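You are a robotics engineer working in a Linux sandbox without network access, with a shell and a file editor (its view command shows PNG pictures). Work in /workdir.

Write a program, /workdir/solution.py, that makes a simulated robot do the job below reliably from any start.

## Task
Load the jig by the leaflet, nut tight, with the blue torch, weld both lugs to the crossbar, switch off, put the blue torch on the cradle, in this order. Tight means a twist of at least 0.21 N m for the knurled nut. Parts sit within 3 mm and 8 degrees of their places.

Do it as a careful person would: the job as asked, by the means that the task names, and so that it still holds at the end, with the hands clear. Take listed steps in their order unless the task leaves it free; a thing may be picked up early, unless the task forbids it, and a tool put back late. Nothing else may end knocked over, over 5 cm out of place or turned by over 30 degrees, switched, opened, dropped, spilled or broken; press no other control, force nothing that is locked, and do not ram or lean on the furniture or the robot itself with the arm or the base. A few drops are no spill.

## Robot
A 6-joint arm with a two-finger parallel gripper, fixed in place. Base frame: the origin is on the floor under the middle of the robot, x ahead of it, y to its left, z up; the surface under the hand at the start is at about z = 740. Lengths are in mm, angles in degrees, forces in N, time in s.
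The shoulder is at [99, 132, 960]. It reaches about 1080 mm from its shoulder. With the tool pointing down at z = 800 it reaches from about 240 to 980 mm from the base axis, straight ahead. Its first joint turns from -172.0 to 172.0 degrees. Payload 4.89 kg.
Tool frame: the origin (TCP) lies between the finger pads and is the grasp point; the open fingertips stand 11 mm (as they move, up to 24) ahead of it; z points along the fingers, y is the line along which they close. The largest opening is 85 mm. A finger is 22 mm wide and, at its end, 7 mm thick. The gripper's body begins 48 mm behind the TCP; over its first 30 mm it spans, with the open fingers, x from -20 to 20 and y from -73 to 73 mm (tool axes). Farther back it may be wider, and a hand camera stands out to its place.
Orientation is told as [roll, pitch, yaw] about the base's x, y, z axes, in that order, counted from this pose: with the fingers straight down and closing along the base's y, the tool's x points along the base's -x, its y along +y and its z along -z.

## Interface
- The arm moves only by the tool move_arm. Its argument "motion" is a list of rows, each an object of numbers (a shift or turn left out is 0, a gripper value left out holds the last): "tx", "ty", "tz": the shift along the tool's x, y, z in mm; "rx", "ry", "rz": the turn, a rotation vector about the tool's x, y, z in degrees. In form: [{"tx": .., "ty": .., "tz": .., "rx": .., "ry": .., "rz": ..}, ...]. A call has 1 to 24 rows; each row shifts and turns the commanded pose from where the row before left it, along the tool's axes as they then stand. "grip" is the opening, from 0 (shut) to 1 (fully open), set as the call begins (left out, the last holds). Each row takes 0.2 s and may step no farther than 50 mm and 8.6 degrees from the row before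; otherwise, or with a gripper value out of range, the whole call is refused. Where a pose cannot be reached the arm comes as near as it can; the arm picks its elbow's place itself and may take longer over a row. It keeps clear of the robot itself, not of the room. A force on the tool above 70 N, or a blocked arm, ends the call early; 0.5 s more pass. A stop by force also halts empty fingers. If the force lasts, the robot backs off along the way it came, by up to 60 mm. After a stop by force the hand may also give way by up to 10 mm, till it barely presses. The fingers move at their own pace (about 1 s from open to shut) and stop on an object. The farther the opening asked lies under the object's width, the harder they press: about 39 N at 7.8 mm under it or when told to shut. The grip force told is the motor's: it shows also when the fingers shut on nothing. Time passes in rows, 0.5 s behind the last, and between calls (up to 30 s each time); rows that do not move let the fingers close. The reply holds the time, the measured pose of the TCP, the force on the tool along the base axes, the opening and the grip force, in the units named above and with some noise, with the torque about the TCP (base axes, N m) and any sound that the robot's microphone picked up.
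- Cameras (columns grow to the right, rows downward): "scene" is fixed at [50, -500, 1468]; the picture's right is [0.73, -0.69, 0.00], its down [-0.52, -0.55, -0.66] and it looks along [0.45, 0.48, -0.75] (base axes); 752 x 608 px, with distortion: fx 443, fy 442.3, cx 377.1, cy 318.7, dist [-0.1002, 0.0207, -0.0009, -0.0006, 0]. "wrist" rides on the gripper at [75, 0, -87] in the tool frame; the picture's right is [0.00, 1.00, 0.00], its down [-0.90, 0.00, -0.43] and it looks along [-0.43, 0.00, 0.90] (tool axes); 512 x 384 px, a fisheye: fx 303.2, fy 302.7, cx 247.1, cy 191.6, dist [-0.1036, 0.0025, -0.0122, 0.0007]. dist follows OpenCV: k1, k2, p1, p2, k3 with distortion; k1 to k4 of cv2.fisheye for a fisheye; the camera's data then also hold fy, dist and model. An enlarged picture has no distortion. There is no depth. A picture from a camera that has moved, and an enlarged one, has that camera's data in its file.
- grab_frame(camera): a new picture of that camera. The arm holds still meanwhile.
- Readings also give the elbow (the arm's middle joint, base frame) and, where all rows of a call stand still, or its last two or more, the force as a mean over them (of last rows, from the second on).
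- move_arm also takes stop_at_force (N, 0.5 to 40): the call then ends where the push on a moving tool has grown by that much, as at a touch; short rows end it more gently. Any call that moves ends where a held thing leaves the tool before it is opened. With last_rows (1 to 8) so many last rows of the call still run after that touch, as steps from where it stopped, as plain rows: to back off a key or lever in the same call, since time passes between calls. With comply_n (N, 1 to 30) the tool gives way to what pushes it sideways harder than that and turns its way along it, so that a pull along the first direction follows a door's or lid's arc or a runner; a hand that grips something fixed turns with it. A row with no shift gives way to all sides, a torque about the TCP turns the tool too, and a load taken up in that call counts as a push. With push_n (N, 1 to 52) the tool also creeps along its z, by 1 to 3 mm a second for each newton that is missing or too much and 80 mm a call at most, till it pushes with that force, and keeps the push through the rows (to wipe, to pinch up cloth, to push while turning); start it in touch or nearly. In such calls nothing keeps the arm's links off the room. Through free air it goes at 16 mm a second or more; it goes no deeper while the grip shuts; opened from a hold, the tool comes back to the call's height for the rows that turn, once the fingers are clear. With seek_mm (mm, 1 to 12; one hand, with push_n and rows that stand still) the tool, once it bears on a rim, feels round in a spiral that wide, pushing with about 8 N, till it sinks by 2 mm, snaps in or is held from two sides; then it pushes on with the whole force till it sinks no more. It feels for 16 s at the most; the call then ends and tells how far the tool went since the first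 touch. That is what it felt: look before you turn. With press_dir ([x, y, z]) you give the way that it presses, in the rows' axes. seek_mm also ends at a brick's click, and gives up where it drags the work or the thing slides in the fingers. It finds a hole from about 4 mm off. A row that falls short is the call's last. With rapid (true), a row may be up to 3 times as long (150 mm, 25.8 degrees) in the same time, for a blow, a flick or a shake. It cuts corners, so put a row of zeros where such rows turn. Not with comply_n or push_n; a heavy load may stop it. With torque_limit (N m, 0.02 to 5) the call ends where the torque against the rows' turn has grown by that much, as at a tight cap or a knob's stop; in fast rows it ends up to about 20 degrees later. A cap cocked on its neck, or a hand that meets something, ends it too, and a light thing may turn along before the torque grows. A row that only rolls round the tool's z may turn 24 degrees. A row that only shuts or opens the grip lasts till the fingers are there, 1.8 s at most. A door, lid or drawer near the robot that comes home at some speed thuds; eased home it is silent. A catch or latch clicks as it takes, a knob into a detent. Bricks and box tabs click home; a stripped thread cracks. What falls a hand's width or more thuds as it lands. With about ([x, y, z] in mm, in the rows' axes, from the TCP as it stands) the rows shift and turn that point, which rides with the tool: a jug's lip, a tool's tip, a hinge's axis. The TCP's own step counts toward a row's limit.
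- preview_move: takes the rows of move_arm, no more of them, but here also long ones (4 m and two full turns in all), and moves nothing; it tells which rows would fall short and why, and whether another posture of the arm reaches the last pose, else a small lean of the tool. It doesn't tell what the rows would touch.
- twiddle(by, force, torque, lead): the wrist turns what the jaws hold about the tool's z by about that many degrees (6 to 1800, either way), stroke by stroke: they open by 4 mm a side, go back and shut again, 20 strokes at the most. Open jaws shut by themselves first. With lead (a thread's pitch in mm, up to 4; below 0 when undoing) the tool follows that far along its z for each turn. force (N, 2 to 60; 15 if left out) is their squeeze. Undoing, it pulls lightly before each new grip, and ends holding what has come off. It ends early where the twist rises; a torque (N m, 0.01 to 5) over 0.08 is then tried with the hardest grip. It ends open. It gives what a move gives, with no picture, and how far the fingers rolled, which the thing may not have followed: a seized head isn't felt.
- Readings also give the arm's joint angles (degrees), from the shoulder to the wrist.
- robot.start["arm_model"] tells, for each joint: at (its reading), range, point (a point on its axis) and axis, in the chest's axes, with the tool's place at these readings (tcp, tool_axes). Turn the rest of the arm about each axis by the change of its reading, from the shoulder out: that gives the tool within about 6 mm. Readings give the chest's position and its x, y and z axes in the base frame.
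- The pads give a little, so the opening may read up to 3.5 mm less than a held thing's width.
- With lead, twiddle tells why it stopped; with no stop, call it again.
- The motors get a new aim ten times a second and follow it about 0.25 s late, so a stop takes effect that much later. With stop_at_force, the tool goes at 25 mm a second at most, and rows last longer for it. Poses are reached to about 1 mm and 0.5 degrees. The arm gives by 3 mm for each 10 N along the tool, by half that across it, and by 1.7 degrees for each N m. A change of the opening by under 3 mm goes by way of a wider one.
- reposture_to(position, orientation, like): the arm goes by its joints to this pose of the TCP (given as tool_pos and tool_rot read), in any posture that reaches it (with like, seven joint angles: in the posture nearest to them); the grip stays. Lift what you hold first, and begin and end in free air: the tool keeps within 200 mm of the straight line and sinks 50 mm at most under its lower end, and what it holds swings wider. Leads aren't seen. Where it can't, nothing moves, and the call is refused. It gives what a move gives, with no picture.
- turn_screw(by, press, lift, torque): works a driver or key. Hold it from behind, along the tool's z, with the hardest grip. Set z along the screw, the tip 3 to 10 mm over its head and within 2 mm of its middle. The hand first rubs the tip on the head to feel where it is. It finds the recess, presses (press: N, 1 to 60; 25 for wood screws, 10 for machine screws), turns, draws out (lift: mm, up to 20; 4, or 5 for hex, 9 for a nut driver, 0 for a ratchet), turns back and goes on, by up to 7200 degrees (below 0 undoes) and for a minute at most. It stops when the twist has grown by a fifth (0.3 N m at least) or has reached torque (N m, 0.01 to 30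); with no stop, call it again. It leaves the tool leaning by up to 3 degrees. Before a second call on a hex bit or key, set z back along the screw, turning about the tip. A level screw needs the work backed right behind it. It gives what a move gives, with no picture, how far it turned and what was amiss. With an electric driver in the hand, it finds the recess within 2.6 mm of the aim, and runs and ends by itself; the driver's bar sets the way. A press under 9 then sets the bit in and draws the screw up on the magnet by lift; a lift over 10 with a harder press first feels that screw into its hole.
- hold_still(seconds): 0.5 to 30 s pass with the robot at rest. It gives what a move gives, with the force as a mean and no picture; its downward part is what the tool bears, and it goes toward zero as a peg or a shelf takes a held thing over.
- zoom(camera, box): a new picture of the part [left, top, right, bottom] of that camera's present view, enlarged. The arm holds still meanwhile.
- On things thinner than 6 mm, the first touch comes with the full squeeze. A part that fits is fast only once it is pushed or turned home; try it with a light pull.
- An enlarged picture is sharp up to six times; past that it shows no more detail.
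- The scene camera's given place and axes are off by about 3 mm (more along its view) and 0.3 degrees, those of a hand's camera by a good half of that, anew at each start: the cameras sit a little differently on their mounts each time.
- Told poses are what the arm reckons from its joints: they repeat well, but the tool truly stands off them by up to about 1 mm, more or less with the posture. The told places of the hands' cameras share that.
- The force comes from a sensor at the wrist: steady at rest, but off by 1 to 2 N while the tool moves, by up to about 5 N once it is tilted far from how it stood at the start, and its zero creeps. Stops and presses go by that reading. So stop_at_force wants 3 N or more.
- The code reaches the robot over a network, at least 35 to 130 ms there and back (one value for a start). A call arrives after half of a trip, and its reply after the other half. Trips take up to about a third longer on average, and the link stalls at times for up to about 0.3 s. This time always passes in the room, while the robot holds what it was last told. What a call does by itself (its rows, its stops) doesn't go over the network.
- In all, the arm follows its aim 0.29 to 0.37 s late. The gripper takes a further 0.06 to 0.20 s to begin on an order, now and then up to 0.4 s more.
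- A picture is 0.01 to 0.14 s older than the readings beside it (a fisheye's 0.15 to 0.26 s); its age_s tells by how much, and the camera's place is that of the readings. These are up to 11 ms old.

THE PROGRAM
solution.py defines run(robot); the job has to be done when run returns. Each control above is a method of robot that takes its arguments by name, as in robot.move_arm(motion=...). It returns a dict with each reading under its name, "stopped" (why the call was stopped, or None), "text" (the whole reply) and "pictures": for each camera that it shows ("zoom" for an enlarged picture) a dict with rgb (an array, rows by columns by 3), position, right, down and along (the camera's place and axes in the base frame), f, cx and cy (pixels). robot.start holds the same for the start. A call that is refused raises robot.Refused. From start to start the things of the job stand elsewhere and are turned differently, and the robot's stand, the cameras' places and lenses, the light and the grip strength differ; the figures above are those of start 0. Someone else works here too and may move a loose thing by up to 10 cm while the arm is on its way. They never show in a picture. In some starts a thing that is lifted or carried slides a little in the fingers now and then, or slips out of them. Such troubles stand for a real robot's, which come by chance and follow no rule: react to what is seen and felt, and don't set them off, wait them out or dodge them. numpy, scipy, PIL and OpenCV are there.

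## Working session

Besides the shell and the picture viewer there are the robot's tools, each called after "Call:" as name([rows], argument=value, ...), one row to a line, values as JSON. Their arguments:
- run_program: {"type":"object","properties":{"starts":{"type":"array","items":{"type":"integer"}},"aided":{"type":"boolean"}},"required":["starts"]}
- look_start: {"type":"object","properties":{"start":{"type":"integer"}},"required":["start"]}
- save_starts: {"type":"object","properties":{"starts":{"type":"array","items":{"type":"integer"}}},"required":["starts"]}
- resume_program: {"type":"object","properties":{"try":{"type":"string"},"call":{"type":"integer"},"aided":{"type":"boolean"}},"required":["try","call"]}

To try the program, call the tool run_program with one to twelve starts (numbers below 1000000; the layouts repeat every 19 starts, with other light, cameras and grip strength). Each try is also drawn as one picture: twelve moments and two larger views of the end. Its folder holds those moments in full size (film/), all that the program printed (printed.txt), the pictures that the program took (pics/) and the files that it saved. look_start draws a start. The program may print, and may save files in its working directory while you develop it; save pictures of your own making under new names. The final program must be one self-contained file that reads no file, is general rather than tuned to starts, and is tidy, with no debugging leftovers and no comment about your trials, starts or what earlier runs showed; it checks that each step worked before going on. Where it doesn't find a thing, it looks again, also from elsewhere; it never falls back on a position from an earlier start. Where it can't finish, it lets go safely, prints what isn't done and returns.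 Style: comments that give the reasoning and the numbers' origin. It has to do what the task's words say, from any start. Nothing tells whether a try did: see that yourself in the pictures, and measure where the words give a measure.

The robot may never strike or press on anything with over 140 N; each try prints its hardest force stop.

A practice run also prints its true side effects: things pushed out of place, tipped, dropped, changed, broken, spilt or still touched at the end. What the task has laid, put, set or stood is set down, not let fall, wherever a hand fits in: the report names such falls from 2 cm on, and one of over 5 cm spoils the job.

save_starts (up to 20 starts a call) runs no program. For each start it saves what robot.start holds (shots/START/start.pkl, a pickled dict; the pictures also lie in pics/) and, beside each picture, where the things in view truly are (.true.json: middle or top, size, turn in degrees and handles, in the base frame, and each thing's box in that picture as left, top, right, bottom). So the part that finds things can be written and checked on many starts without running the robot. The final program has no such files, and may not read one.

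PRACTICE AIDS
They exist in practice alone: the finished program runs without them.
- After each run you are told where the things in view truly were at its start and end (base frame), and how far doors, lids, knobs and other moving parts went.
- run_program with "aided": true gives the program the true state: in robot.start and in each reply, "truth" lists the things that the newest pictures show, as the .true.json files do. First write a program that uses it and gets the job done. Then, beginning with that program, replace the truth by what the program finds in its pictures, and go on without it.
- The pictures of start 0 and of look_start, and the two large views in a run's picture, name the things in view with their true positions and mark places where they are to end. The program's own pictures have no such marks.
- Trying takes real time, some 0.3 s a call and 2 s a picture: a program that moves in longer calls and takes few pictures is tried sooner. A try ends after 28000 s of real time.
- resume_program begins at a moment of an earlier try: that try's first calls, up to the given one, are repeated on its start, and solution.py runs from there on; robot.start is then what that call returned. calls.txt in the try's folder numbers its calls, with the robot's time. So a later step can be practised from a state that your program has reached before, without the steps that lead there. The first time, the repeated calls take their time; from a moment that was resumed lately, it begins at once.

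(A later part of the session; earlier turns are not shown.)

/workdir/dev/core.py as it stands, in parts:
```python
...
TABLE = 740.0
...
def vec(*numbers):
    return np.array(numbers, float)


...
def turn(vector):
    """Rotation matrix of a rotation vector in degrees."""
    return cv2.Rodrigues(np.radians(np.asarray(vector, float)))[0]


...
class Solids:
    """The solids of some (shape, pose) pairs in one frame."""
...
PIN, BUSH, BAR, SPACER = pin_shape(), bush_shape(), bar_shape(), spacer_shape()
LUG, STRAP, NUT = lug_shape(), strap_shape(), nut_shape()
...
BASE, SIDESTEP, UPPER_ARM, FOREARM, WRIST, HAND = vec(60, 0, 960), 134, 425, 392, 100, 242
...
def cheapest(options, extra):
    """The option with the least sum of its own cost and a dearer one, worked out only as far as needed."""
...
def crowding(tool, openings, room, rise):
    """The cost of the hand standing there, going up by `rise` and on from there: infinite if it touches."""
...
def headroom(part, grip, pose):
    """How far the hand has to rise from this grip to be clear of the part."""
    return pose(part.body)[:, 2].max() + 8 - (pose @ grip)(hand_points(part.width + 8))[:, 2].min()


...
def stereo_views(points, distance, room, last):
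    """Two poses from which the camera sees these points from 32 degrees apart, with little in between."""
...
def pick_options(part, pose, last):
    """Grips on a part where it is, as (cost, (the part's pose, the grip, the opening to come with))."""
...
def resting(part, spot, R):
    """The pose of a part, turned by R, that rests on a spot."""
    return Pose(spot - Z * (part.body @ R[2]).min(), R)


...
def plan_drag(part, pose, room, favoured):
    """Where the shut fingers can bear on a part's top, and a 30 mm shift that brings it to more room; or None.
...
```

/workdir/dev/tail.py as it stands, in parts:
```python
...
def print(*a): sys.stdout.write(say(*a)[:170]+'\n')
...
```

```bash
cd /workdir && cat dev/src/4_search.py
```

```text
# ---------------------------------------------------------------- searching

# Hue from, hue to, least and most saturation of the things' colours, with room for shade and gloss.
COLOURS = {"blue": (195, 240, 0.35, 1), "red": (340, 372, 0.35, 1), "copper": (12, 40, 0.28, 1),
           "brass": (37, 80, 0.25, 1), "grey": (0, 360, 0, 0.33), "shiny": (0, 360, 0, 0.33)}
BINS = 8  # directions of edges told apart in a search
CELL = 2.0


def colour_masks(rgb, dim):
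    hue, saturation, value = cv2.split(cv2.cvtColor(rgb.astype(np.float32) / 255, cv2.COLOR_RGB2HSV))
    masks = {name: ((hue - a) % 360 <= b - a) & (saturation >= least) & (saturation <= most)
             for name, (a, b, least, most) in COLOURS.items()}
    masks["brass"] |= (hue > 45) & (hue < 100) & (saturation > 0.1) & (value > 0.92)  # in a glare
    masks["shiny"] &= value > 1.35 * dim
    return masks


def colour_share(shape, pose, pictures, others):
    """The share of a shape's visible surface that has its colour."""
    points, hits = pose([point for _, point in shape.spots]), []
    for picture in pictures:
        hidden = Solids([(shape, pose), *others]).hide(points, picture.camera.p)
        masks = colour_masks(sample(picture.rgb, picture.project(points)[None]), picture.dim)
        hits += [masks[shape.spots[i][0]][0, i] for i in np.flatnonzero(picture.shows(points) & ~hidden)]
    return float(np.mean(hits)) if hits else 0.0


class Overview:
    """Pictures laid together as seen from above, to try a shape's outline at every place at once.

    At each height the pictures agree only about the edges that truly lie at that height.
    """

    def __init__(self, pictures, centre, half, R=np.eye(3)):
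        """It covers `half` round the centre, along the axes R."""
        self.pictures = pictures
        self.size = 2 * np.ceil(np.ones(2) * half / CELL).astype(int)
        self.frame = Pose(np.r_[centre[:2], 0], R) @ Pose(np.r_[-self.size * CELL / 2, 0])
        self.flat = [self._flatten(picture) for picture in pictures]
        self.layers = {}
        # One picture shows things as from its own place; many together show them as from far above.
        self.eye = self.flat[0][0] if len(pictures) == 1 else 1e6 * Z

    def _flatten(self, picture):
        """One picture on the table's plane: a map for each edge direction and colour, and its weight."""
        camera = self.frame.inverse @ picture.camera
        eye, n = camera.p, 2 * min(400, int(self.size.max() * CELL / 2) + 60)
        lens, (height, width) = picture.lens, picture.rgb.shape[:2]
        middle = camera.R @ vec(width / 2 - lens["cx"], height / 2 - lens["cy"], lens["f"])
        low = eye[:2] + middle[:2] * (TABLE - eye[2]) / middle[2] - n / 2
        rgb, inside = picture.plan(self.frame @ Pose(np.r_[low, TABLE]), (n, n), 1.0)
        x, y = np.meshgrid(*(np.arange(n, dtype=np.float32) + np.float32(low[i] - eye[i]) for i in (0, 1)))
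        steep = 1 / (1 + (x * x + y * y) / np.float32(eye[2] - TABLE) ** 2)
        weight = cv2.erode(inside.astype(np.uint8), np.ones((5, 5))) * steep ** (3 if len(self.pictures) > 1 else 0)

        def shrunk(values):
            return cv2.resize(255 * values * weight, (n // 2, n // 2), interpolation=cv2.INTER_AREA).astype(np.uint8)

        tensor, maps = structure(rgb, 1.0), []
        for a in np.arange(BINS) * math.pi / BINS:
            strength = edge_strength(tensor, np.float32(-math.sin(a)), np.float32(math.cos(a)))
            maps.append(shrunk(cv2.dilate(strength / (strength + CLEAR_EDGE), np.ones((2, 2)))))
        maps += [shrunk(mask.astype(np.float32)) for mask in colour_masks(rgb, picture.dim).values()]
        return eye, low + 0.5, maps + [shrunk(1)]

    def layer(self, z, channel):
        z = 4 * round(z / 4)
        if (z, channel) not in self.layers:
            total = np.zeros(self.size[::-1], np.float32)
            for eye, low, maps in self.flat:
                scale = (eye[2] - TABLE) / max(eye[2] - z, 1)
                warp = np.c_[scale * np.eye(2), (eye[:2] * (1 - scale) - low) / CELL]
                total += cv2.warpAffine(maps[channel], warp, tuple(map(int, self.size)),
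                                        flags=cv2.INTER_LINEAR | cv2.WARP_INVERSE_MAP)
            self.layers[z, channel] = (total + 3 if channel == -1 else
                                       (255 * total / self.layer(z, -1)).astype(np.uint8))
        return self.layers[z, channel]

    def _sum(self, points, channels):
        w, h = self.size
        total = np.zeros((h, w), np.uint16)
        for (x, y, z), channel in zip(points, channels):
            i, j = round(x / CELL), round(y / CELL)
            if abs(i) < w and abs(j) < h:
                part = self.layer(z, channel)[max(j, 0):h + min(j, 0), max(i, 0):w + min(i, 0)]
                total[max(-j, 0):h - max(j, 0), max(-i, 0):w - max(i, 0)] += part
        return total / np.float32(255 * max(1, len(points)))

    def scores(self, shape, pose):
        """How well a shape shows at every cell, in the turn and at the height of a pose in the overview's frame."""
        sight = unit(self.eye - pose.p - np.r_[self.size * CELL / 2, 0])
        points, tangents, spots, colours = outline(shape, tuple(np.round(sight @ pose.R, 1)))
        t = tangents @ pose.R.T
        t -= t[:, 2:] * sight / sight[2]
        bins = np.round(np.arctan2(t[:, 1], t[:, 0]) * BINS / math.pi).astype(int) % BINS
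        return self._sum(pose(points), bins) * (0.2 + self._sum(pose(spots), colours))


@functools.lru_cache(4096)
def outline(shape, sight):
    """What shows of a shape from afar: up to 120 edge points, their directions, its spots, their colours' maps."""
    eye, solids = 1e4 * vec(*sight), Solids([(shape, Pose())])
    points, tangents = shape.edges(eye)
    keep = np.flatnonzero(~solids.hide(points, eye) & (np.abs(tangents @ unit(eye)) < 0.9))
    keep = keep[::len(keep) // 120 + 1]
    spots = np.array([point for _, point in shape.spots])
    shown = np.flatnonzero(~solids.hide(spots, eye))
    return points[keep], tangents[keep], spots[shown], [BINS + list(COLOURS).index(shape.spots[i][0]) for i in shown]


def peaks(values, least, apart):
    """The highest values of a map, each with its column and row; it uses the map up."""
    while True:
        _, value, _, cell = cv2.minMaxLoc(values)
        if value < least:
            return
        yield value, np.array(cell)
        cv2.circle(values, cell, apart, 0, -1)


def guesses(overviews, shape, rest, z, yaws):
    """Scores and poses of a shape at height z, turned from upright by `rest`, the likeliest first."""
    frame = overviews[0].frame
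    tried = [Pose(Z * z, frame.R.T @ turn(Z * yaw) @ rest) for yaw in yaws]
    best, which = np.zeros(overviews[0].size[::-1], np.float32), np.zeros(overviews[0].size[::-1], int)
    for k, pose in enumerate(tried):
        score = sum(overview.scores(shape, pose) for overview in overviews) / len(overviews)
        which[score > best] = k
        best = np.maximum(best, score)
    for score, (i, j) in itertools.islice(peaks(best, 0.08, 5), 80):
        yield score, frame @ tried[which[j, i]].shifted(CELL * vec(i, j, 0))


def all_round(shape, sweep=360):
    """Yaws so close together that no point of the outline is over 3 mm from its place."""
    return np.linspace(0, sweep, max(12, round(math.radians(sweep) * shape.radius / 6)), endpoint=False)


def best_views(pictures, shape, pose, count=4):
    """The pictures that show most of a shape, the nearest first."""
    points = pose(shape.points[::4])
    worth = [picture.shows(points).mean() / picture.pixel(pose.p) for picture in pictures]
    return [pictures[i] for i in np.argsort(worth)[::-1][:count] if worth[i] > 0]


def known_already(shape, pose, others):
    return any(other is shape and norm((place.p - pose.p)[:2]) < 10 for other, place in others)


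def confirm(shape, guess, pictures, others):
    """Fit a guess; the score joins its edges, its colour and how much of it is in plain sight."""
    views = best_views(pictures, shape, guess)
    lean = 1 if angle(guess.axis, Z) < 5 else 10
    pose, score = fit(shape, guess, views, others, (5, 5, 1, lean, lean, 10), reaches=(4, 2, 1))
    if not score or known_already(shape, pose, others):
        return 0.0, pose
    shown = max((len(seen.points) / seen.own for seen in sightings(shape, pose, views, others)), default=0)
    return score * min(1.0, 0.2 + colour_share(shape, pose, views, others)) * min(1.0, 0.35 + shown), pose


def could_rest(part, pose, room, tolerance=6.5):
    """Whether a part could be there: it neither cuts into anything nor hangs in the air."""
    points = pose(part.body)
    gaps = np.minimum(room.distance(points), points[:, 2] - TABLE)
    if part is PIN and pose.axis[2] > 0.99 and gaps.min() < -tolerance:
        gaps = gaps[part.body[:, 2] > -23.5]  # its foot may be in a hole, and then its collar bears it
    return abs(gaps.min()) < tolerance


def candidates(part, overviews, others, count, rests, floors):
    """Scored poses of a part, `count` for each way that it may rest, at the likeliest of some heights."""
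    room, pictures = Solids(others), [picture for overview in overviews for picture in overview.pictures]
    for rest in rests:
        upright, low = rest[2, 2] > 0.99, (part.body @ rest[2]).min()
        yaws = [0] if part.round and abs(rest[2, 2]) > 0.99 else all_round(part, 180 if part in (BAR, STRAP) else 360)
        ranked = heapq.merge(*(guesses(overviews, part, rest, TABLE + floor - low, yaws) for floor in floors),
                             key=lambda guess: -guess[0])
        for guess in itertools.islice((pose for _, pose in ranked if could_rest(part, pose, room)), count):
            score, pose = confirm(part, guess, pictures, others)
            if could_rest(part, pose, room):
                yield score * (1 if upright else 0.9), part, pose


def find_fixtures(overview, jig):
    """The boards, the leaflet and the torch on its cradle, as (shape, pose); None if the torch isn't seen."""
    found = [(JIG, jig)]
    facing = heading(jig.R[:, 0]) - 90 + np.arange(-45, 45, 1.5)  # the leaflet faces the jig
    for shape, z, yaws in ((PIN_BOARD, TABLE + 12, None), (LUG_BOARD, TABLE + 12, None),
                           (LEAFLET, TABLE, facing), (TORCH, TABLE + 95, None)):
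        ranked = guesses([overview], shape, np.eye(3), z, all_round(shape) if yaws is None else yaws)
        tries = [confirm(shape, guess, overview.pictures, found) for _, guess in itertools.islice(ranked, 4)]
        score, pose = max(tries, key=lambda t: t[0], default=(0, None))
        if score > 0.15:
            found.append((shape, pose))
        elif shape is TORCH:
            return None
    return found + [(LEAD, pose), (CRADLE, pose)]


def novelties(before, now, known):
    """Points where edges have turned up between two overviews, the most marked first.

    Those at the `known` things come last: new edges are to be expected at tall things, and where parts came or went.
    """
    z, fresh = TABLE + 16, np.zeros(now.size[::-1], np.float32)
    for k in range(BINS):
        fresh += np.maximum(now.layer(z, k) - cv2.dilate(before.layer(z, k), np.ones((3, 3))).astype(int) - 25, 0)
    seen = np.minimum(before.layer(z, -1), now.layer(z, -1)) > 30  # the rims of the pictures don't count
    worth = cv2.erode(seen.astype(np.float32), np.ones((7, 7)))
    for shape, pose in known:
        for x, y, height in now.frame.inverse(pose(shape.body)) / CELL:
            # What stands above the plane is seen up to 22 degrees off the upright.
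            cv2.circle(worth, (round(x), round(y)), round(3 + 0.4 * abs(height - z / CELL)), 0.1, -1)
    for _, cell in peaks(cv2.GaussianBlur(fresh * worth, (0, 0), 6), 3, 20):
        yield now.frame(np.r_[CELL * cell, z])


def squared(part, pose):
    """The same pose, made exactly upright if it nearly is, and with a round part's x axis level."""
    R = min((pose.R @ like for like in part.likes), key=lambda R: -round(R[2, 2], 3))
    tilt = angle(R[:, 2], Z)
    if part.round:
        return Pose(pose.p, turn(Z * (heading(R[:, 2]) + 90)) @ turn(X * tilt) if tilt > 3 else np.eye(3))
    return Pose(pose.p, R if tilt > 3 else swing(R[:, 2], Z) @ R)


def by_its_holes(bar, pictures, others):
    """A crossbar's pose, rolled as needed: its outline is the same on all four sides, but only two have holes."""
    top = max((bar @ Pose(R=turn(X * roll)) for roll in range(0, 360, 90)), key=lambda side: side.axis[2])
    score = fit(BAR_HOLES, top, pictures, others, (3, 2, 2, 0.1, 1, 1), top.R)[1]
    return top if score > 0.5 else top @ Pose(R=turn(X * 90))


def pinpoint(part, guess, pictures, others):
    """A part's pose and score from close pictures, whichever way it rests near the guess."""
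    room, jig = Solids(others), dict(others)[JIG]

    def polish(pose, lean):
        pose, rise = fit(part, pose, pictures, others, (3, 3, 3, lean, lean, 8))[0], 2
        foot = min(pose(part.body), key=lambda point: point[2])
        on_plate = (np.abs(jig.inverse(foot) - 5 * Y) < (125, 90, 5)).all()
        height = foot[2] - (jig.p[2] if on_plate else TABLE)
        if height < 4:  # the height of the table or the jig's plate is better known than two pictures can tell it
            pose, rise = pose.shifted(-height * Z), 0.1
        pose, score = fit(part, pose, pictures, others, (2, 2, rise, lean / 3, lean / 3, 3), reaches=(1.5, 0.8))
        if on_plate and part in (PIN, BUSH, LUG):
            score += 0.08  # steel on steel shows faint edges
        score *= min(1.0, 0.3 + colour_share(part, pose, pictures, others)) * (not known_already(part, pose, others))
        return squared(part, pose), score if could_rest(part, pose, room, 3) else 0.8 * score

    def settle(pose):
        """A small tilt is hard to tell, and parts mostly rest on a face or lie on their side."""
        pose = squared(part, by_its_holes(pose, pictures, others) if part is BAR else pose)
        ups = [Z, -Z, part.rests[1][2]] if part.round else [X, -X, Y, -Y, Z]
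        up = max(np.array(ups) @ pose.R.T, key=lambda up: up[2])
        leaning = polish(pose, 8)
        level = polish(Pose(pose.p, swing(up, Z) @ pose.R), 0.1) if up[2] > 0.95 else leaning
        return level if level[1] > leaning[1] - 0.05 else leaning

    best = settle(confirm(part, guess, pictures, others)[1])
    if best[1] > 0.75 and part is not NUT:  # a nut looks much the same upside down
        return best
    # A part that has fallen may lie on top of anything, lean on it, or stand on its edge.
    if part.round:
        rests = [turn(X * tilt) for tilt in range(0, 181, 15)]
    else:
        rests = [turn(tilt) @ rest for rest in part.rests for tilt in [0 * X] + ring(13, 0, 6) + ring(26, 0, 8)]
        rests += [turn(X * 90), turn(Y * -90)] if part is LUG else []
    overviews = [Overview([picture], guess.p, part.radius + 30) for picture in pictures]
    options = sorted(candidates(part, overviews, others, 3, rests, range(0, 65, 8)), key=lambda c: -c[0])
    return max([best] + [settle(pose) for _, _, pose in options[:6]], key=lambda option: option[1])


def spot_jig(picture):
    """A rough pose of the jig: two yellow rings 170 apart, and the yellow label that tells its ends apart."""
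    low, step = vec(-400, -1100), 1.5
    rgb = picture.plan(Pose(np.r_[low, TABLE + 16]), (1067, 1467), step)[0].astype(np.float32)
    yellow = (np.minimum(rgb[..., 0], rgb[..., 1]) - rgb[..., 2]) / (rgb.max(2) + 15) > 0.22
    _, _, stats, centres = cv2.connectedComponentsWithStats(
        cv2.morphologyEx(yellow.astype(np.uint8), cv2.MORPH_CLOSE, np.ones((5, 5))))
    area = stats[:, cv2.CC_STAT_AREA] * step ** 2
    blobs = centres[(area > 120) & (area < 900)] * step + low
    found = []
    for a, b in itertools.permutations(blobs, 2):
        if abs(norm(b - a) - 170) < 8:
            pose = Pose(np.r_[(a + b) / 2, TABLE + 16], turn(Z * heading(b - a)))
            label = np.linalg.norm(blobs - pose((-112, 40, 0))[:2], axis=1).min()
            found.append((label + abs(norm(b - a) - 170), pose))
    error, pose = min(found, key=lambda f: f[0], default=(math.inf, None))
    return pose if error < 12 else None


def in_fingers(shape, expected, picture, others):
    """The pose and score of a held thing. The pads centre it; it can only pivot between them and slide downward."""
    tool = picture.tool
    closing = tool.R[:, 1]
    down = unit(-Z + closing[2] * closing)
    axes = np.c_[np.cross(closing, down), closing, down]

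    def refine(guess, sink, pivot):
        return fit(shape, guess, [picture], others, (1.2, 0.4, sink, 0.4, pivot, 0.4), axes, (2, 1, 0.6))

    def slid(drop, pivot):
        R = turn(closing * pivot)
        return Pose(tool.p + R @ (expected.p - tool.p) + drop * down, R @ expected.R)

    pose, score = refine(expected, 1.2, 0.6)
    if score < 0.8:
        tries = [refine(slid(drop, pivot), 6, 4) for drop in range(0, 29, 4) for pivot in (0, 5, -5, 12, -12)]
        # Among so many tries one may fit a little better by chance, so a pivot has to earn its keep.
        return max([(pose, score)] + [(other, worth - 0.04 - 0.008 * norm(turn_of(other.R @ expected.R.T)))
                                      for other, worth in tries], key=lambda t: t[1])
    return pose, score


def bead_cover(before, after, seam):
    """For each eighth of a seam, the share of a strip along its corner that has taken on another look."""
    points = seam(grid(np.arange(-21.75, 22, 0.5), np.arange(-3.5, 3.6, 0.5), [0]))
    old, new = (np.log(sample(p.rgb, p.project(points).reshape(88, -1, 2)).mean(2) + 15) for p in (before, after))
    near = np.ones((3, 3))  # the two pictures may be half a millimetre apart
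    changed = (new > cv2.dilate(old, near) + 0.25) | (new < cv2.erode(old, near) - 0.25)
    return changed.reshape(8, -1).mean(1)
```

```bash
cd /workdir && sed -n 330,630p dev/src/7_job.py
```

```text
    def lay(self, pose):
        """Lower the held part till it touches the table, and let go."""
        part, grip = self.held
        self.travel((pose @ grip).shifted(Z * 30))
        self.arm.feel((pose @ grip).shifted(-6 * Z), step=2)
        self.check()
        self.loose.append((part, squared(part, pose)))
        self.release(part.width + 8, headroom(part, grip, pose))

    def set_down(self):
        """Set the held part on a free spot of the table just as it hangs, to take it anew from there."""
        (part, grip), room = self.held, Solids(self.others())
        poses = self.free_places(part, (self.arm.pose @ grip.inverse).R, room)[:30]
        if not poses:
            raise Upset(f"the table has no room for the {part.name}")
        self.lay(max(poses, key=lambda pose: min(6, clearance((pose @ grip).shifted(Z * 10), self.hand(), room))))

    def drag(self, thing):
        """Deal with a part that offers no grip: push it over if it is on edge, or else draw it along by its top."""
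        (part, pose), room = thing, Solids(self.others(thing))
        self.drags += 1  # each time another way is favoured
        topple = part in (STRAP, LUG) and abs(pose.axis[2]) < 0.5 and plan_topple(part, pose, room)
        plan = topple or plan_drag(part, pose, room, turn(Z * 100 * self.drags) @ X)
        if not plan:
            raise Lost(f"the fingers can't get at the {part.name}")
        tool, shift = plan
        self.travel(tool.shifted(Z * 15), 0)
        if not topple:
            self.arm.feel(tool.shifted(-6 * Z), 4, 2)
            self.arm.move(self.arm.pose.shifted(shift), 3, push_n=15 if part is BAR else 6)
        elif not self.arm.feel(tool, 4, 2):
            self.arm.feel(tool.shifted(shift), step=2)
        self.loose[self.loose.index(thing)] = part, pose.shifted(shift * (1, 1, 0))
        self.check(self.arm.move(self.arm.pose.shifted(Z * 25), 10))

    def set_aside(self, thing, goal=None):
        thing, pictures = self.examine(thing)
        plan = self.plan_aside(thing, goal)
        if not plan:
            return self.drag(thing)
        self.pick(thing, pictures, plan)
        self.lay(plan.goal)

    def make_room(self, thing, goal):
        """Move what keeps a part from its place: the part itself to a handier spot, or else its neighbour."""
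        part, pose = thing
        if not self.plan_aside(thing, goal):
            for other in self.loose:
                near = min(norm(other[1].p - place.p) for place in (pose, goal)) < other[0].radius + 120
                if other is not thing and near and self.plan(thing, alike(part, goal) + alike(part, pose), other):
                    return self.set_aside(other)
        return self.set_aside(thing, goal)

    def try_step(self, part, place, depth):
        """One go at a step of the leaflet. It tells whether the part is loaded: a go may only make room."""
        if self.held:
            self.set_down()
        goal = self.jig @ place
        goals = alike(part, goal)
        if self.stale:
            self.take_stock(part, goal)
        # Of two alike, the one nearer the jig goes first: it is the likelier to be in the way.
        things = sorted((t for t in self.loose if t[0] is part), key=lambda t: norm(t[1].p - self.jig.p))
        if not things:
            raise Lost(f"no {part.name} is in sight")
        thing = next((t for t in things if self.plan(t, goals)), things[0])
        for other in self.loose:
            if other is not thing and Solids([other]).distance(goal(part.body)).min() < 4:
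                return self.set_aside(other)
        thing, pictures = self.examine(thing)
        plan = self.plan(thing, goals)
        if not plan and self.bumps:
            self.bumps = []
            raise Lost(f"something unseen is in the way to the {part.name}")
        if not plan:
            return self.make_room(thing, goal)
        self.pick(thing, pictures, plan)
        self.put(plan.goal, depth)
        pose, score = self.seat(part, goal)
        if score < 0.45:
            raise Lost(f"the {part.name} isn't seen in its place")
        # The job allows 3 mm and 8 degrees. A nut may rest at any height on the thread.
        if norm(pose.p - goal.p) > (9 if part is NUT else 2.8) or angle(pose.axis, goal.axis) > 5:
            self.loose.append((part, squared(part, pose)))
            raise Upset(f"the {part.name} doesn't sit right")
        self.fixed.append((part, goal))
        return True

    def try_tighten(self):
        """Run the nut down. It is tight when the twist has risen and it is seen to lie on the strap."""
        nut, tight = dict(self.fixed)[NUT], self.jig((0, 38, 64))
        # The fingertips end 3.5 above the strap.
        grips = [Pose(nut.p + Z * (fingertip(NUT.width) - 4.5), tool_down(yaw)) for yaw in range(0, 360, 15)]
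        tool = min(grips, key=wrist_cost)
        self.travel(tool.shifted(Z * 20), NUT.width + 16)
        self.check(self.arm.move(tool.shifted(Z * 20)) or self.arm.feel(tool, step=2))
        for _ in range(6):
            # 0.3 N m leaves a margin over the 0.21 asked for. The stud is an M8: 1.25 mm a turn.
            self.arm.reading = self.robot.twiddle(by=1800, force=15, torque=0.3, lead=1.25)
            if self.arm.reading["stopped"] or tool.p[2] - self.arm.pose.p[2] > nut.p[2] - tight[2] + 2:
                break
        firm = "torque" in (self.arm.reading["stopped"] or "")
        self.release(NUT.width + 16, 25)
        pose, score = self.seat(NUT, Pose(tight), self.fixed[-1])
        self.fixed[-1] = NUT, Pose(np.r_[tight[:2], np.clip(pose.p[2], tight[2], nut.p[2])]) if score > 0.45 else nut
        return firm and score > 0.45 and pose.p[2] - tight[2] < SEATED


class Welder(Loader):
    """Works the torch. Its button clicks on and off; one hand can press it only while the cradle bears the torch."""

    def __init__(self, robot):
        super().__init__(robot)
        self.live = False
        self.home = None  # the torch's pose on the cradle
        self.taken = None  # the grip in which it left the cradle
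        self.regrips = 0
        self.unwelded = {}  # for each seam, a picture from before
        self.gaps = collections.Counter()  # for each seam, how many passes in a row left a gap

    def torch_things(self):
        return [thing for thing in self.fixed if thing[0] in (TORCH, LEAD)]

    def note_torch(self, pose):
        self.fixed = [thing for thing in self.fixed if thing not in self.torch_things()]
        if pose:
            self.fixed += [(TORCH, pose), (LEAD, pose)]

    def locate_torch(self):
        guess, others = dict(self.fixed).get(TORCH, self.home), self.others(*self.torch_things())
        pictures = self.close_up(TORCH, guess, others)
        tries = [fit(TORCH, guess @ Pose(X * along), pictures, others, (4, 4, 3, 3, 2, 4)) for along in (0, 8, -8)]
        pose, score = max(tries, key=lambda t: t[1])
        if score < 0.4:
            raise Upset("the torch isn't seen on its cradle")
        self.note_torch(pose)
        self.home = self.home or pose
        return pose

    def press_button(self):
        """Press the button with the shut fingers; it has switched if it clicked."""
        torch = self.locate_torch()
        room, options = Solids(self.others()), []
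        for yaw, pitch in itertools.product(range(0, 360, 30), (0, -10, -20)):
            R = tool_down(heading(torch.R[:, 0]) + yaw, pitch)
            # Leaning fingers press with an edge.
            tool = Pose(torch(BUTTON) - R @ vec(7 if pitch else 0, 0, fingertip(0)), R)
            options.append((wrist_cost(tool, self.last_joint()) + abs(pitch) / 10, tool))
        tool = cheapest(options, lambda tool: crowding(tool.shifted(Z * 10), [0], room, 25))[1]
        if tool is None:
            raise Upset("the button is out of reach")
        self.travel(tool.shifted(Z * 25), 0)
        self.check(self.arm.feel(tool.shifted(Z * 8)))
        self.arm.feel(tool.shifted(-9 * Z), 10, 1)  # the button goes in by 4, and the arm gives by 3
        clicked = "click" in self.arm.reading["text"]
        self.live ^= clicked
        self.check(self.arm.move(tool.shifted(Z * 25), 10))
        if not clicked:
            raise Upset("the button didn't click")

    def take_torch(self):
        """Grip the handle from above, at its balance; leaning back, if the reach allows, shows the camera more."""
        torch = self.locate_torch()
        room = Solids(self.others(*self.torch_things()))
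        options = [((20 - pitch) / 10, Pose((10, 0, 10), tool_down(180, pitch))) for pitch in range(20, -31, -5)]
        # The reach has to last a little higher than the hand goes now, in case the torch slides in the fingers.
        grip = cheapest(options, lambda grip: crowding(torch @ grip, (30, 54), room, 55))[1]
        if grip is None:
            raise Upset("the torch is out of reach")
        tool = torch @ grip
        self.travel(tool.shifted(Z * 40), 54)
        self.check(self.arm.move(tool.shifted(Z * 40)) or self.arm.feel(tool))
        self.arm.grip(0)
        if not 26 < self.arm.opening < 33:
            self.release(54, 40)
            raise Upset("the fingers didn't close on the torch")
        self.note_torch(None)
        self.taken = grip @ Pose(tool.inverse(self.arm.pose.p) * (1, 0, 1))
        self.held = TORCH, self.taken
        self.check(self.arm.feel(tool.shifted(Z * 30), FIRM + 3))  # it weighs 3 N

    def rest_torch(self):
        """Lower the torch into its cradle till that bears it, and let go."""
        self.travel((self.home @ self.held[1]).shifted(Z * 30), down=False, rest=2)
        self.regard_held()
        tool = self.home @ self.held[1]
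        self.check(self.arm.feel(tool.shifted(Z * 22)) or self.arm.move(tool.shifted(Z * 22)))
        self.arm.feel(tool.shifted(-5 * Z), 8, 1.5)
        self.check()
        if self.arm.pose.p[2] - tool.p[2] > 4:
            self.arm.feel(tool.shifted(Z * 30), FIRM + 3)
            raise Upset("the torch doesn't sink into its cradle")
        self.note_torch(self.home)
        self.release(54, 40)

    def view_seam(self, seam):
        """A picture down into a seam's corner, past the side of the held torch."""
        self.travel(viewpoint(seam((0, -50, 0)), heading(seam.R[:, 0]) - 90, 20, 290, -17), rest=2)
        return self.arm.picture(seam.p, 34)

    def run_bead(self, seam, first, last):
        """Lead the wire along the corner. The welder's label asks for 3 to 8 mm/s: a millimetre a row makes 5."""
        level = seam.R @ turn(Z * 90)  # a level torch points its nozzle into the corner at 50 degrees

        def tool(u, back=0):
            return Pose(seam((u, -0.9, 0.4)) - level @ (WIRE_TIP + back * NOZZLE), level) @ self.held[1]

        self.travel(tool(first + 2.5, 25), rest=2)
        self.regard_held()
        # From one picture the wire of a torch that has slid is less sure than that of one fresh from the cradle.
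        if norm(self.held[1].inverse.p - self.taken.inverse.p) > 3 and self.regrips < 2:
            self.regrips += 1
            self.rest_torch()
            raise Upset("the torch slid in the fingers")
        self.check(self.arm.move(tool(first + 2.5, 10), 10, rest=1))
        run = [tool(u) for u in np.arange(first, last - 0.1, -1.02)]
        self.check(self.arm.follow([tool(first + 1.5, 3)] + run + [tool(last - 1, 8), tool(last - 1, 25)]))

    def try_weld(self, middle):
        """Weld a lug's 44 mm seam, or the stretch of it that shows no bead yet."""
        seam = self.jig @ Pose((middle, -20, 28))
        if not self.held:
            if not self.live:
                self.press_button()
            self.take_torch()
        picture = self.view_seam(seam)
        # A bead changes over a third of the strip; without one, next to nothing changes.
        bare = np.flatnonzero(bead_cover(self.unwelded.setdefault(middle, picture), picture, seam) < 0.12)
        if len(bare):
            self.run_bead(seam, 5.5 * bare[-1] - 16, 5.5 * bare[0] - 22.5)
            bare = np.flatnonzero(bead_cover(self.unwelded[middle], self.view_seam(seam), seam) < 0.12)
        if len(bare) == 8:
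            self.live = False
            self.rest_torch()
            raise Upset("the torch struck no arc")
        self.gaps[middle] = self.gaps[middle] + 1 if len(bare) else 0
        return self.gaps[middle] in (0, 3)  # yet more passes might burn through the tube

    def try_switch_off(self):
        if self.held and self.held[0] is TORCH:
            self.rest_torch()
        if self.live:
            self.press_button()
        return True

    def try_put_away(self):
        """Take the torch, now off, and put it squarely on its cradle for good."""
        if not self.held:
            self.take_torch()
        self.rest_torch()
        return norm(self.locate_torch().p - self.home.p) < 8

    def try_empty_hand(self):
        if self.held and self.held[0] is not TORCH:
            self.set_down()
        return self.try_switch_off()

    def withdraw(self):
        if self.held:
            # Nothing better has worked: lower the thing till it bears on something, and let go.
            self.arm.feel(self.arm.pose.shifted(Z * (TABLE - 5 - lowest(self.arm.pose, self.hand()))))
            self.release(self.arm.opening + 10, 50)
        if self.jig:
            self.travel(Pose(self.jig((0, -100, 260)), tool_down(heading(self.jig.p))), 85)
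        return True

    def persist(self, action, *arguments):
        """Try an action till it tells that it worked."""
        for _ in range(12):
            try:
                if action(*arguments):
                    return
            except (Upset, self.robot.Refused) as upset:
                print("Once more:", upset)
                self.stale |= isinstance(upset, Lost)
        raise GiveUp("it went wrong too often")


def run(robot):
    job = Welder(robot)
    agenda = ([("find the jig", job.find_jig)]
              + [(f"load a {step.part.name}", job.try_step, *step) for step in STEPS]
              + [("tighten the nut", job.try_tighten),
                 ("weld the first lug", job.try_weld, 45), ("weld the second lug", job.try_weld, -45),
                 ("switch off", job.try_switch_off), ("put the torch on the cradle", job.try_put_away)])
    # However the job goes, the torch is left off and the hand empty and out of the way.
    closing = [("set down the load and leave the torch off", job.try_empty_hand), ("take the hand away", job.withdraw)]
    undone = []
    for item in agenda + closing:
        name, action, *arguments = item
        if undone and item not in closing:
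            undone.append(name)
            continue
        try:
            job.persist(action, *arguments)
        except Exception as reason:  # whatever the reason, the closing steps still have to run
            print(f"Can't {name}: {reason}.")
            undone.append(name)
    if any(job.gaps.values()):
        undone.append("close a gap in a bead")
    print(f"Not done: {', '.join(undone)}." if undone else "The job is done.")
```

```bash
cd /workdir && d=runs/037_start148 && grep -n -i -E "left the tool|thud" $d/calls.txt | cut -c1-300; tail -70 $d/calls.txt | cut -c1-200; cat dev/tail.py | head -80
```

```text
322 671.8 s zoom
323 673.8 s move_arm
324 673.9 s zoom
325 677.5 s move_arm
326 677.6 s zoom
327 679.6 s move_arm
328 679.8 s zoom
329 682.2 s move_arm
330 686.1 s move_arm
331 686.2 s zoom
332 687.3 s move_arm
333 689.1 s move_arm
334 690.6 s move_arm
335 692.4 s move_arm
336 695.9 s move_arm
337 698.5 s move_arm
338 698.6 s zoom
339 700.0 s move_arm
340 701.0 s move_arm
341 705.5 s move_arm
342 707.3 s move_arm
343 709.1 s move_arm
344 711.0 s move_arm
345 713.1 s move_arm
346 713.2 s zoom
347 715.2 s move_arm
348 715.4 s zoom
349 720.5 s move_arm
350 720.6 s zoom
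351 722.6 s move_arm
352 722.7 s zoom
353 733.0 s move_arm
354 737.0 s move_arm
355 737.1 s zoom
356 738.1 s move_arm
357 740.5 s move_arm
358 742.1 s move_arm
359 744.5 s move_arm
360 748.2 s move_arm
361 750.0 s move_arm
362 755.6 s move_arm
363 756.8 s move_arm
364 756.9 s zoom
365 759.4 s move_arm
366 759.5 s zoom
367 761.9 s move_arm
368 762.0 s zoom
369 764.5 s move_arm
370 764.6 s zoom
371 767.0 s move_arm
372 767.2 s zoom
373 769.2 s move_arm
374 769.3 s zoom
375 771.8 s move_arm
376 771.9 s zoom
377 774.4 s move_arm
378 774.5 s zoom
379 776.9 s move_arm
380 777.0 s zoom
381 779.4 s move_arm
382 779.6 s zoom
383 785.4 s move_arm
384 785.6 s zoom
385 787.6 s move_arm
386 787.7 s zoom
387 792.1 s move_arm
388 792.2 s zoom
389 794.2 s move_arm
390 794.4 s zoom
391 809.0 s move_arm


# ================= DEBUG TAIL
import pickle, time, traceback, sys
LOG=[]; _T=[0.0]; TRUTH={}
def fmt(v): return np.array2string(np.asarray(v,float),precision=1,suppress_small=True,floatmode='fixed').replace('  ',' ').replace('[ ','[')
class Spy:
    def __init__(s,r): s.r=r; s.start=r.start; s.Refused=r.Refused; s.n=0; s.job=None; s.z=0
    def __getattr__(s,name):
        f=getattr(s.r,name)
        def g(**kw):
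            s.n+=1; s.z+=name=='zoom'; r=f(**kw); _T[0]=r.get('t',_T[0])
            for t in r.get('truth') or []:
                if 'centre' in t: TRUTH.setdefault(t['name'],[]).insert(0,t)
            if 'tool_pos' in r:
                opts={k:(round(v,2) if isinstance(v,float) else v) for k,v in kw.items() if k!='motion'}
                extra=[l[:110] for l in r['text'].split('\n') if l.startswith(('heard','fingers rolled','the tool went'))]
                j=s.job and s.job.jig
                LOG.append('  #%d t%.0f %s %d %s J%s rot%s F%s T%s op%.1f g%.0f %s %s'%(s.n,r['t'],name[:4],len(kw.get('motion',[])),opts or '',fmt(j.inverse(r['tool_pos']) if j else r['tool_pos']),fmt(r['tool_rot']),fmt(r['contact_force']),r['wrist_torque'],r['opening'],r['grasp_force'],(r['stopped'] or '')[:150],extra or ''))
            else: LOG.append('  #%d %s z%d'%(s.n,name,s.z))
            return r
        return g
def say(*a):
    line='[%d t%.0f] '%(SPY.n,_T[0])+' '.join(map(str,a)); LOG.append(line); return line
def print(*a): sys.stdout.write(say(*a)[:170]+'\n')
PICS=[]
def keep(tag,pictures,**kw):
    PICS.append(dict(tag=tag,n=SPY.n,pics=[dict(lens={k:v for k,v in p.lens.items() if k!='rgb'},tool=(p.tool.p,p.tool.R),cam=(p.camera.p,p.camera.R),op=p.opening,n=p.n) for p in pictures],**kw))
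def P(p): return (p.p,p.R)
def W(L): return [(a.name,b.p,b.R) for a,b in L]
def wrapf(owner,name,after):
    d=globals() if owner is None else None
    f=d[name] if d else getattr(owner,name)
    def g(*a,**k):
        r=f(*a,**k); after(r,*a); return r
    if d: d[name]=g
    else: setattr(owner,name,g)
def JJ(p): return fmt(SPY.job.jig.inverse(p))
wrapf(Arm,'picture',lambda r,*a: setattr(r,'n',SPY.z))
wrapf(None,'calibrate',lambda r,*a: say('cal',fmt(r[0].p),'%.1f'%heading(r[0].R[:,0]),fmt(r[1].p-CAMERA.p),'%.2f'%r[2]))
_ov=[None]
wrapf(Overview,'__init__',lambda r,o,p,c,h,*a: np.size(h)>1 and _ov.__setitem__(0,p))
wrapf(Workshop,'find_parts',lambda r,j,*a: keep('survey',_ov[0],shape='jig',pose=P(j.jig),others=W(j.fixed),loose=W(j.loose)) or say('survey',len(j.fixed),*['%s%s%s'%(a.name[:3],fmt(j.jig.inverse(b.p).round()).replace('.0',''),'/%d'%angle(b.axis,Z) if b.axis[2]<.99 else '') for a,b in j.loose]))
wrapf(None,'pinpoint',lambda r,part,g,pics,o: (say('exam',part.name,JJ(r[0].p),'tilt %.0f'%angle(r[0].axis,Z),'%.2f'%r[1]),keep('exam',pics,shape=part.name,pose=P(r[0]),guess=P(g),others=W(o))))
def _inf(r,sh,e,pic,o):
    say('hand',sh.name,fmt(pic.tool.R.T@(r[0].p-e.p)),fmt(pic.tool.R.T@turn_of(r[0].R@e.R.T)),'%.2f'%r[1]); keep('hand',[pic],shape=sh.name,pose=P(r[0]),guess=P(e),others=W(o))
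wrapf(None,'in_fingers',_inf)
_last=[None]
wrapf(Workshop,'close_up',lambda r,*a:_last.__setitem__(0,r))
wrapf(Workshop,'seat',lambda r,j,part,goal,*w:(say('seat',part.name,fmt(j.jig.R.T@(r[0].p-goal.p)),fmt(turn_of(r[0].R@goal.R.T)),'%.2f'%r[1]),keep('seat',_last[0],shape=part.name,pose=P(r[0]),guess=P(goal),others=W(j.others(*w)))))
wrapf(Welder,'locate_torch',lambda r,j:(say('torch',JJ(r.p),fmt(turn_of(j.jig.R.T@r.R@turn(Z*-90)))),keep('torch',_last[0],shape='torch',pose=P(r),guess=P(r),others=[])))
wrapf(None,'bead_cover',lambda r,a,b,seam: a is b or (say('bead',r.round(2)),keep('bead',[a,b],shape='lug',pose=P(seam),others=[])))
wrapf(Loader,'ease_home',lambda r,j,t: say('ease left %.1f'%(j.arm.pose.p[2]-t.p[2])))
_nov=novelties
def novelties(*a):
    L=list(itertools.islice(_nov(*a),6)); say('novel',*[fmt(SPY.job.jig.inverse(p)[:2].round()).replace('.0','') for p in L]); return iter(L)
wrapf(None,'plan_drag',lambda r,part,*a: say('drag',part.name,r and (JJ(r[0].p),fmt(SPY.job.jig.R.T@r[1]))))
_pick=Loader.pick
def pick(j,thing,pictures,plan):
    say('plan',thing[0].name,'c%.1f lean %d>%d op%d'%(plan.cost,angle((plan.start@plan.grip).axis,-Z),angle((plan.goal@plan.grip).axis,-Z),plan.opening),fmt(plan.grip.p),'to',JJ(plan.goal.p)); return _pick(j,thing,pictures,plan)
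Loader.pick=pick
STATES={}
def state(j): return dict(jig=P(j.jig),mount=P(j.arm.mount),fixed=W(j.fixed),loose=W(j.loose),vacated=W(j.vacated),live=j.live,home=j.home and P(j.home),lens={k:v for k,v in j.arm.lens.items() if k!='rgb'},held=j.held and (j.held[0].name,*P(j.held[1])))
_persist=Welder.persist
def persist(j,action,*a,**k):
    if j.jig: STATES[SPY.n]=state(j)
    say('==',action.__name__,a[0].name if a and hasattr(a[0],'name') else ''); return _persist(j,action,*a,**k)
Welder.persist=persist
wrapf(Workshop,'__init__',lambda r,j,robot:setattr(SPY,'job',j))
_run=run
def main(robot): _run(robot)
def run(robot):
    global SPY
    SPY=Spy(robot)
    try: main(SPY)
    except Exception: sys.stdout.write(say(traceback.format_exc()[-900:]))
    say('cpu %.0f'%time.process_time())
    open('log.txt','w').write('\n'.join(LOG)+'\n'); pickle.dump(dict(pics=PICS,states=STATES),open('dbg.pkl','wb'))
```

```bash
cd /workdir && python3 dev/build.py >/dev/null && cmp solution.py dev/solution_034.py; cat dev/build.py; cat > /tmp/band.py <<'E'
import sys,time; sys.path.insert(0,'/workdir/dev')
from core import *
room=Solids([])
for part,R in ((NUT,np.eye(3)),(NUT,turn(X*90)),(NUT,turn(Y*90)),(SPACER,turn(X*90)),(SPACER,turn(Y*90)),(BUSH,turn(X*90)),(BUSH,turn(Y*90))):
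    line=[]
    for r in range(900,1101,20):
        pose=resting(part,BASE*(1,1,0)+vec(r,0,TABLE),R)
        pts=pose(part.points)[::4]
        try: stereo_views(pts,240,room,0); v='V'
        except Upset: v='-'
        c,o=cheapest(pick_options(part,pose,0),lambda o: crowding(o[0]@o[1],(part.width,o[2]),room,headroom(part,o[1],o[0])))
        d=plan_drag(part,pose,room,-X)
        line.append('%d:%s%s%s'%(r,v,'G' if o else '-','D' if d else '-'))
    print(part.name,R[:,2].round(),*line,flush=True)
E
time python3 /tmp/band.py
```

```text
import glob,sys
src=''.join(open(f).read() for f in sorted(glob.glob('/workdir/dev/src/[0-9]*.py')))
open('/workdir/dev/core.py','w').write(src)
if len(sys.argv)>1:
    tail=''.join(open(f).read() for f in sys.argv[1:] if f!='final')
    open('/workdir/solution.py','w').write(src+tail)
nut [0. 0. 1.] 900:VGD 920:VGD 940:VG- 960:VG- 980:VG- 1000:VG- 1020:VG- 1040:VG- 1060:VG- 1080:VG- 1100:---
nut [ 0. -1.  0.] 900:VGD 920:VG- 940:VG- 960:VG- 980:VG- 1000:V-- 1020:V-- 1040:V-- 1060:V-- 1080:V-- 1100:---
nut [1. 0. 0.] 900:VGD 920:VGD 940:VG- 960:VG- 980:VG- 1000:VG- 1020:VG- 1040:VG- 1060:V-- 1080:V-- 1100:---
spacer [ 0. -1.  0.] 900:VGD 920:VG- 940:VG- 960:VG- 980:VG- 1000:V-- 1020:V-- 1040:V-- 1060:V-- 1080:V-- 1100:---
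spacer [1. 0. 0.] 900:VGD 920:VGD 940:VG- 960:VG- 980:VG- 1000:VG- 1020:VG- 1040:VG- 1060:V-- 1080:V-- 1100:---
bush [ 0. -1.  0.] 900:VGD 920:VGD 940:VG- 960:VG- 980:VG- 1000:V-- 1020:V-- 1040:V-- 1060:V-- 1080:V-- 1100:---
bush [1. 0. 0.] 900:VGD 920:VGD 940:VG- 960:VG- 980:VG- 1000:VG- 1020:VG- 1040:VG- 1060:V-- 1080:V-- 1100:---
real	0m42.564s
user	0m42.168s
sys	0m0.098s
```

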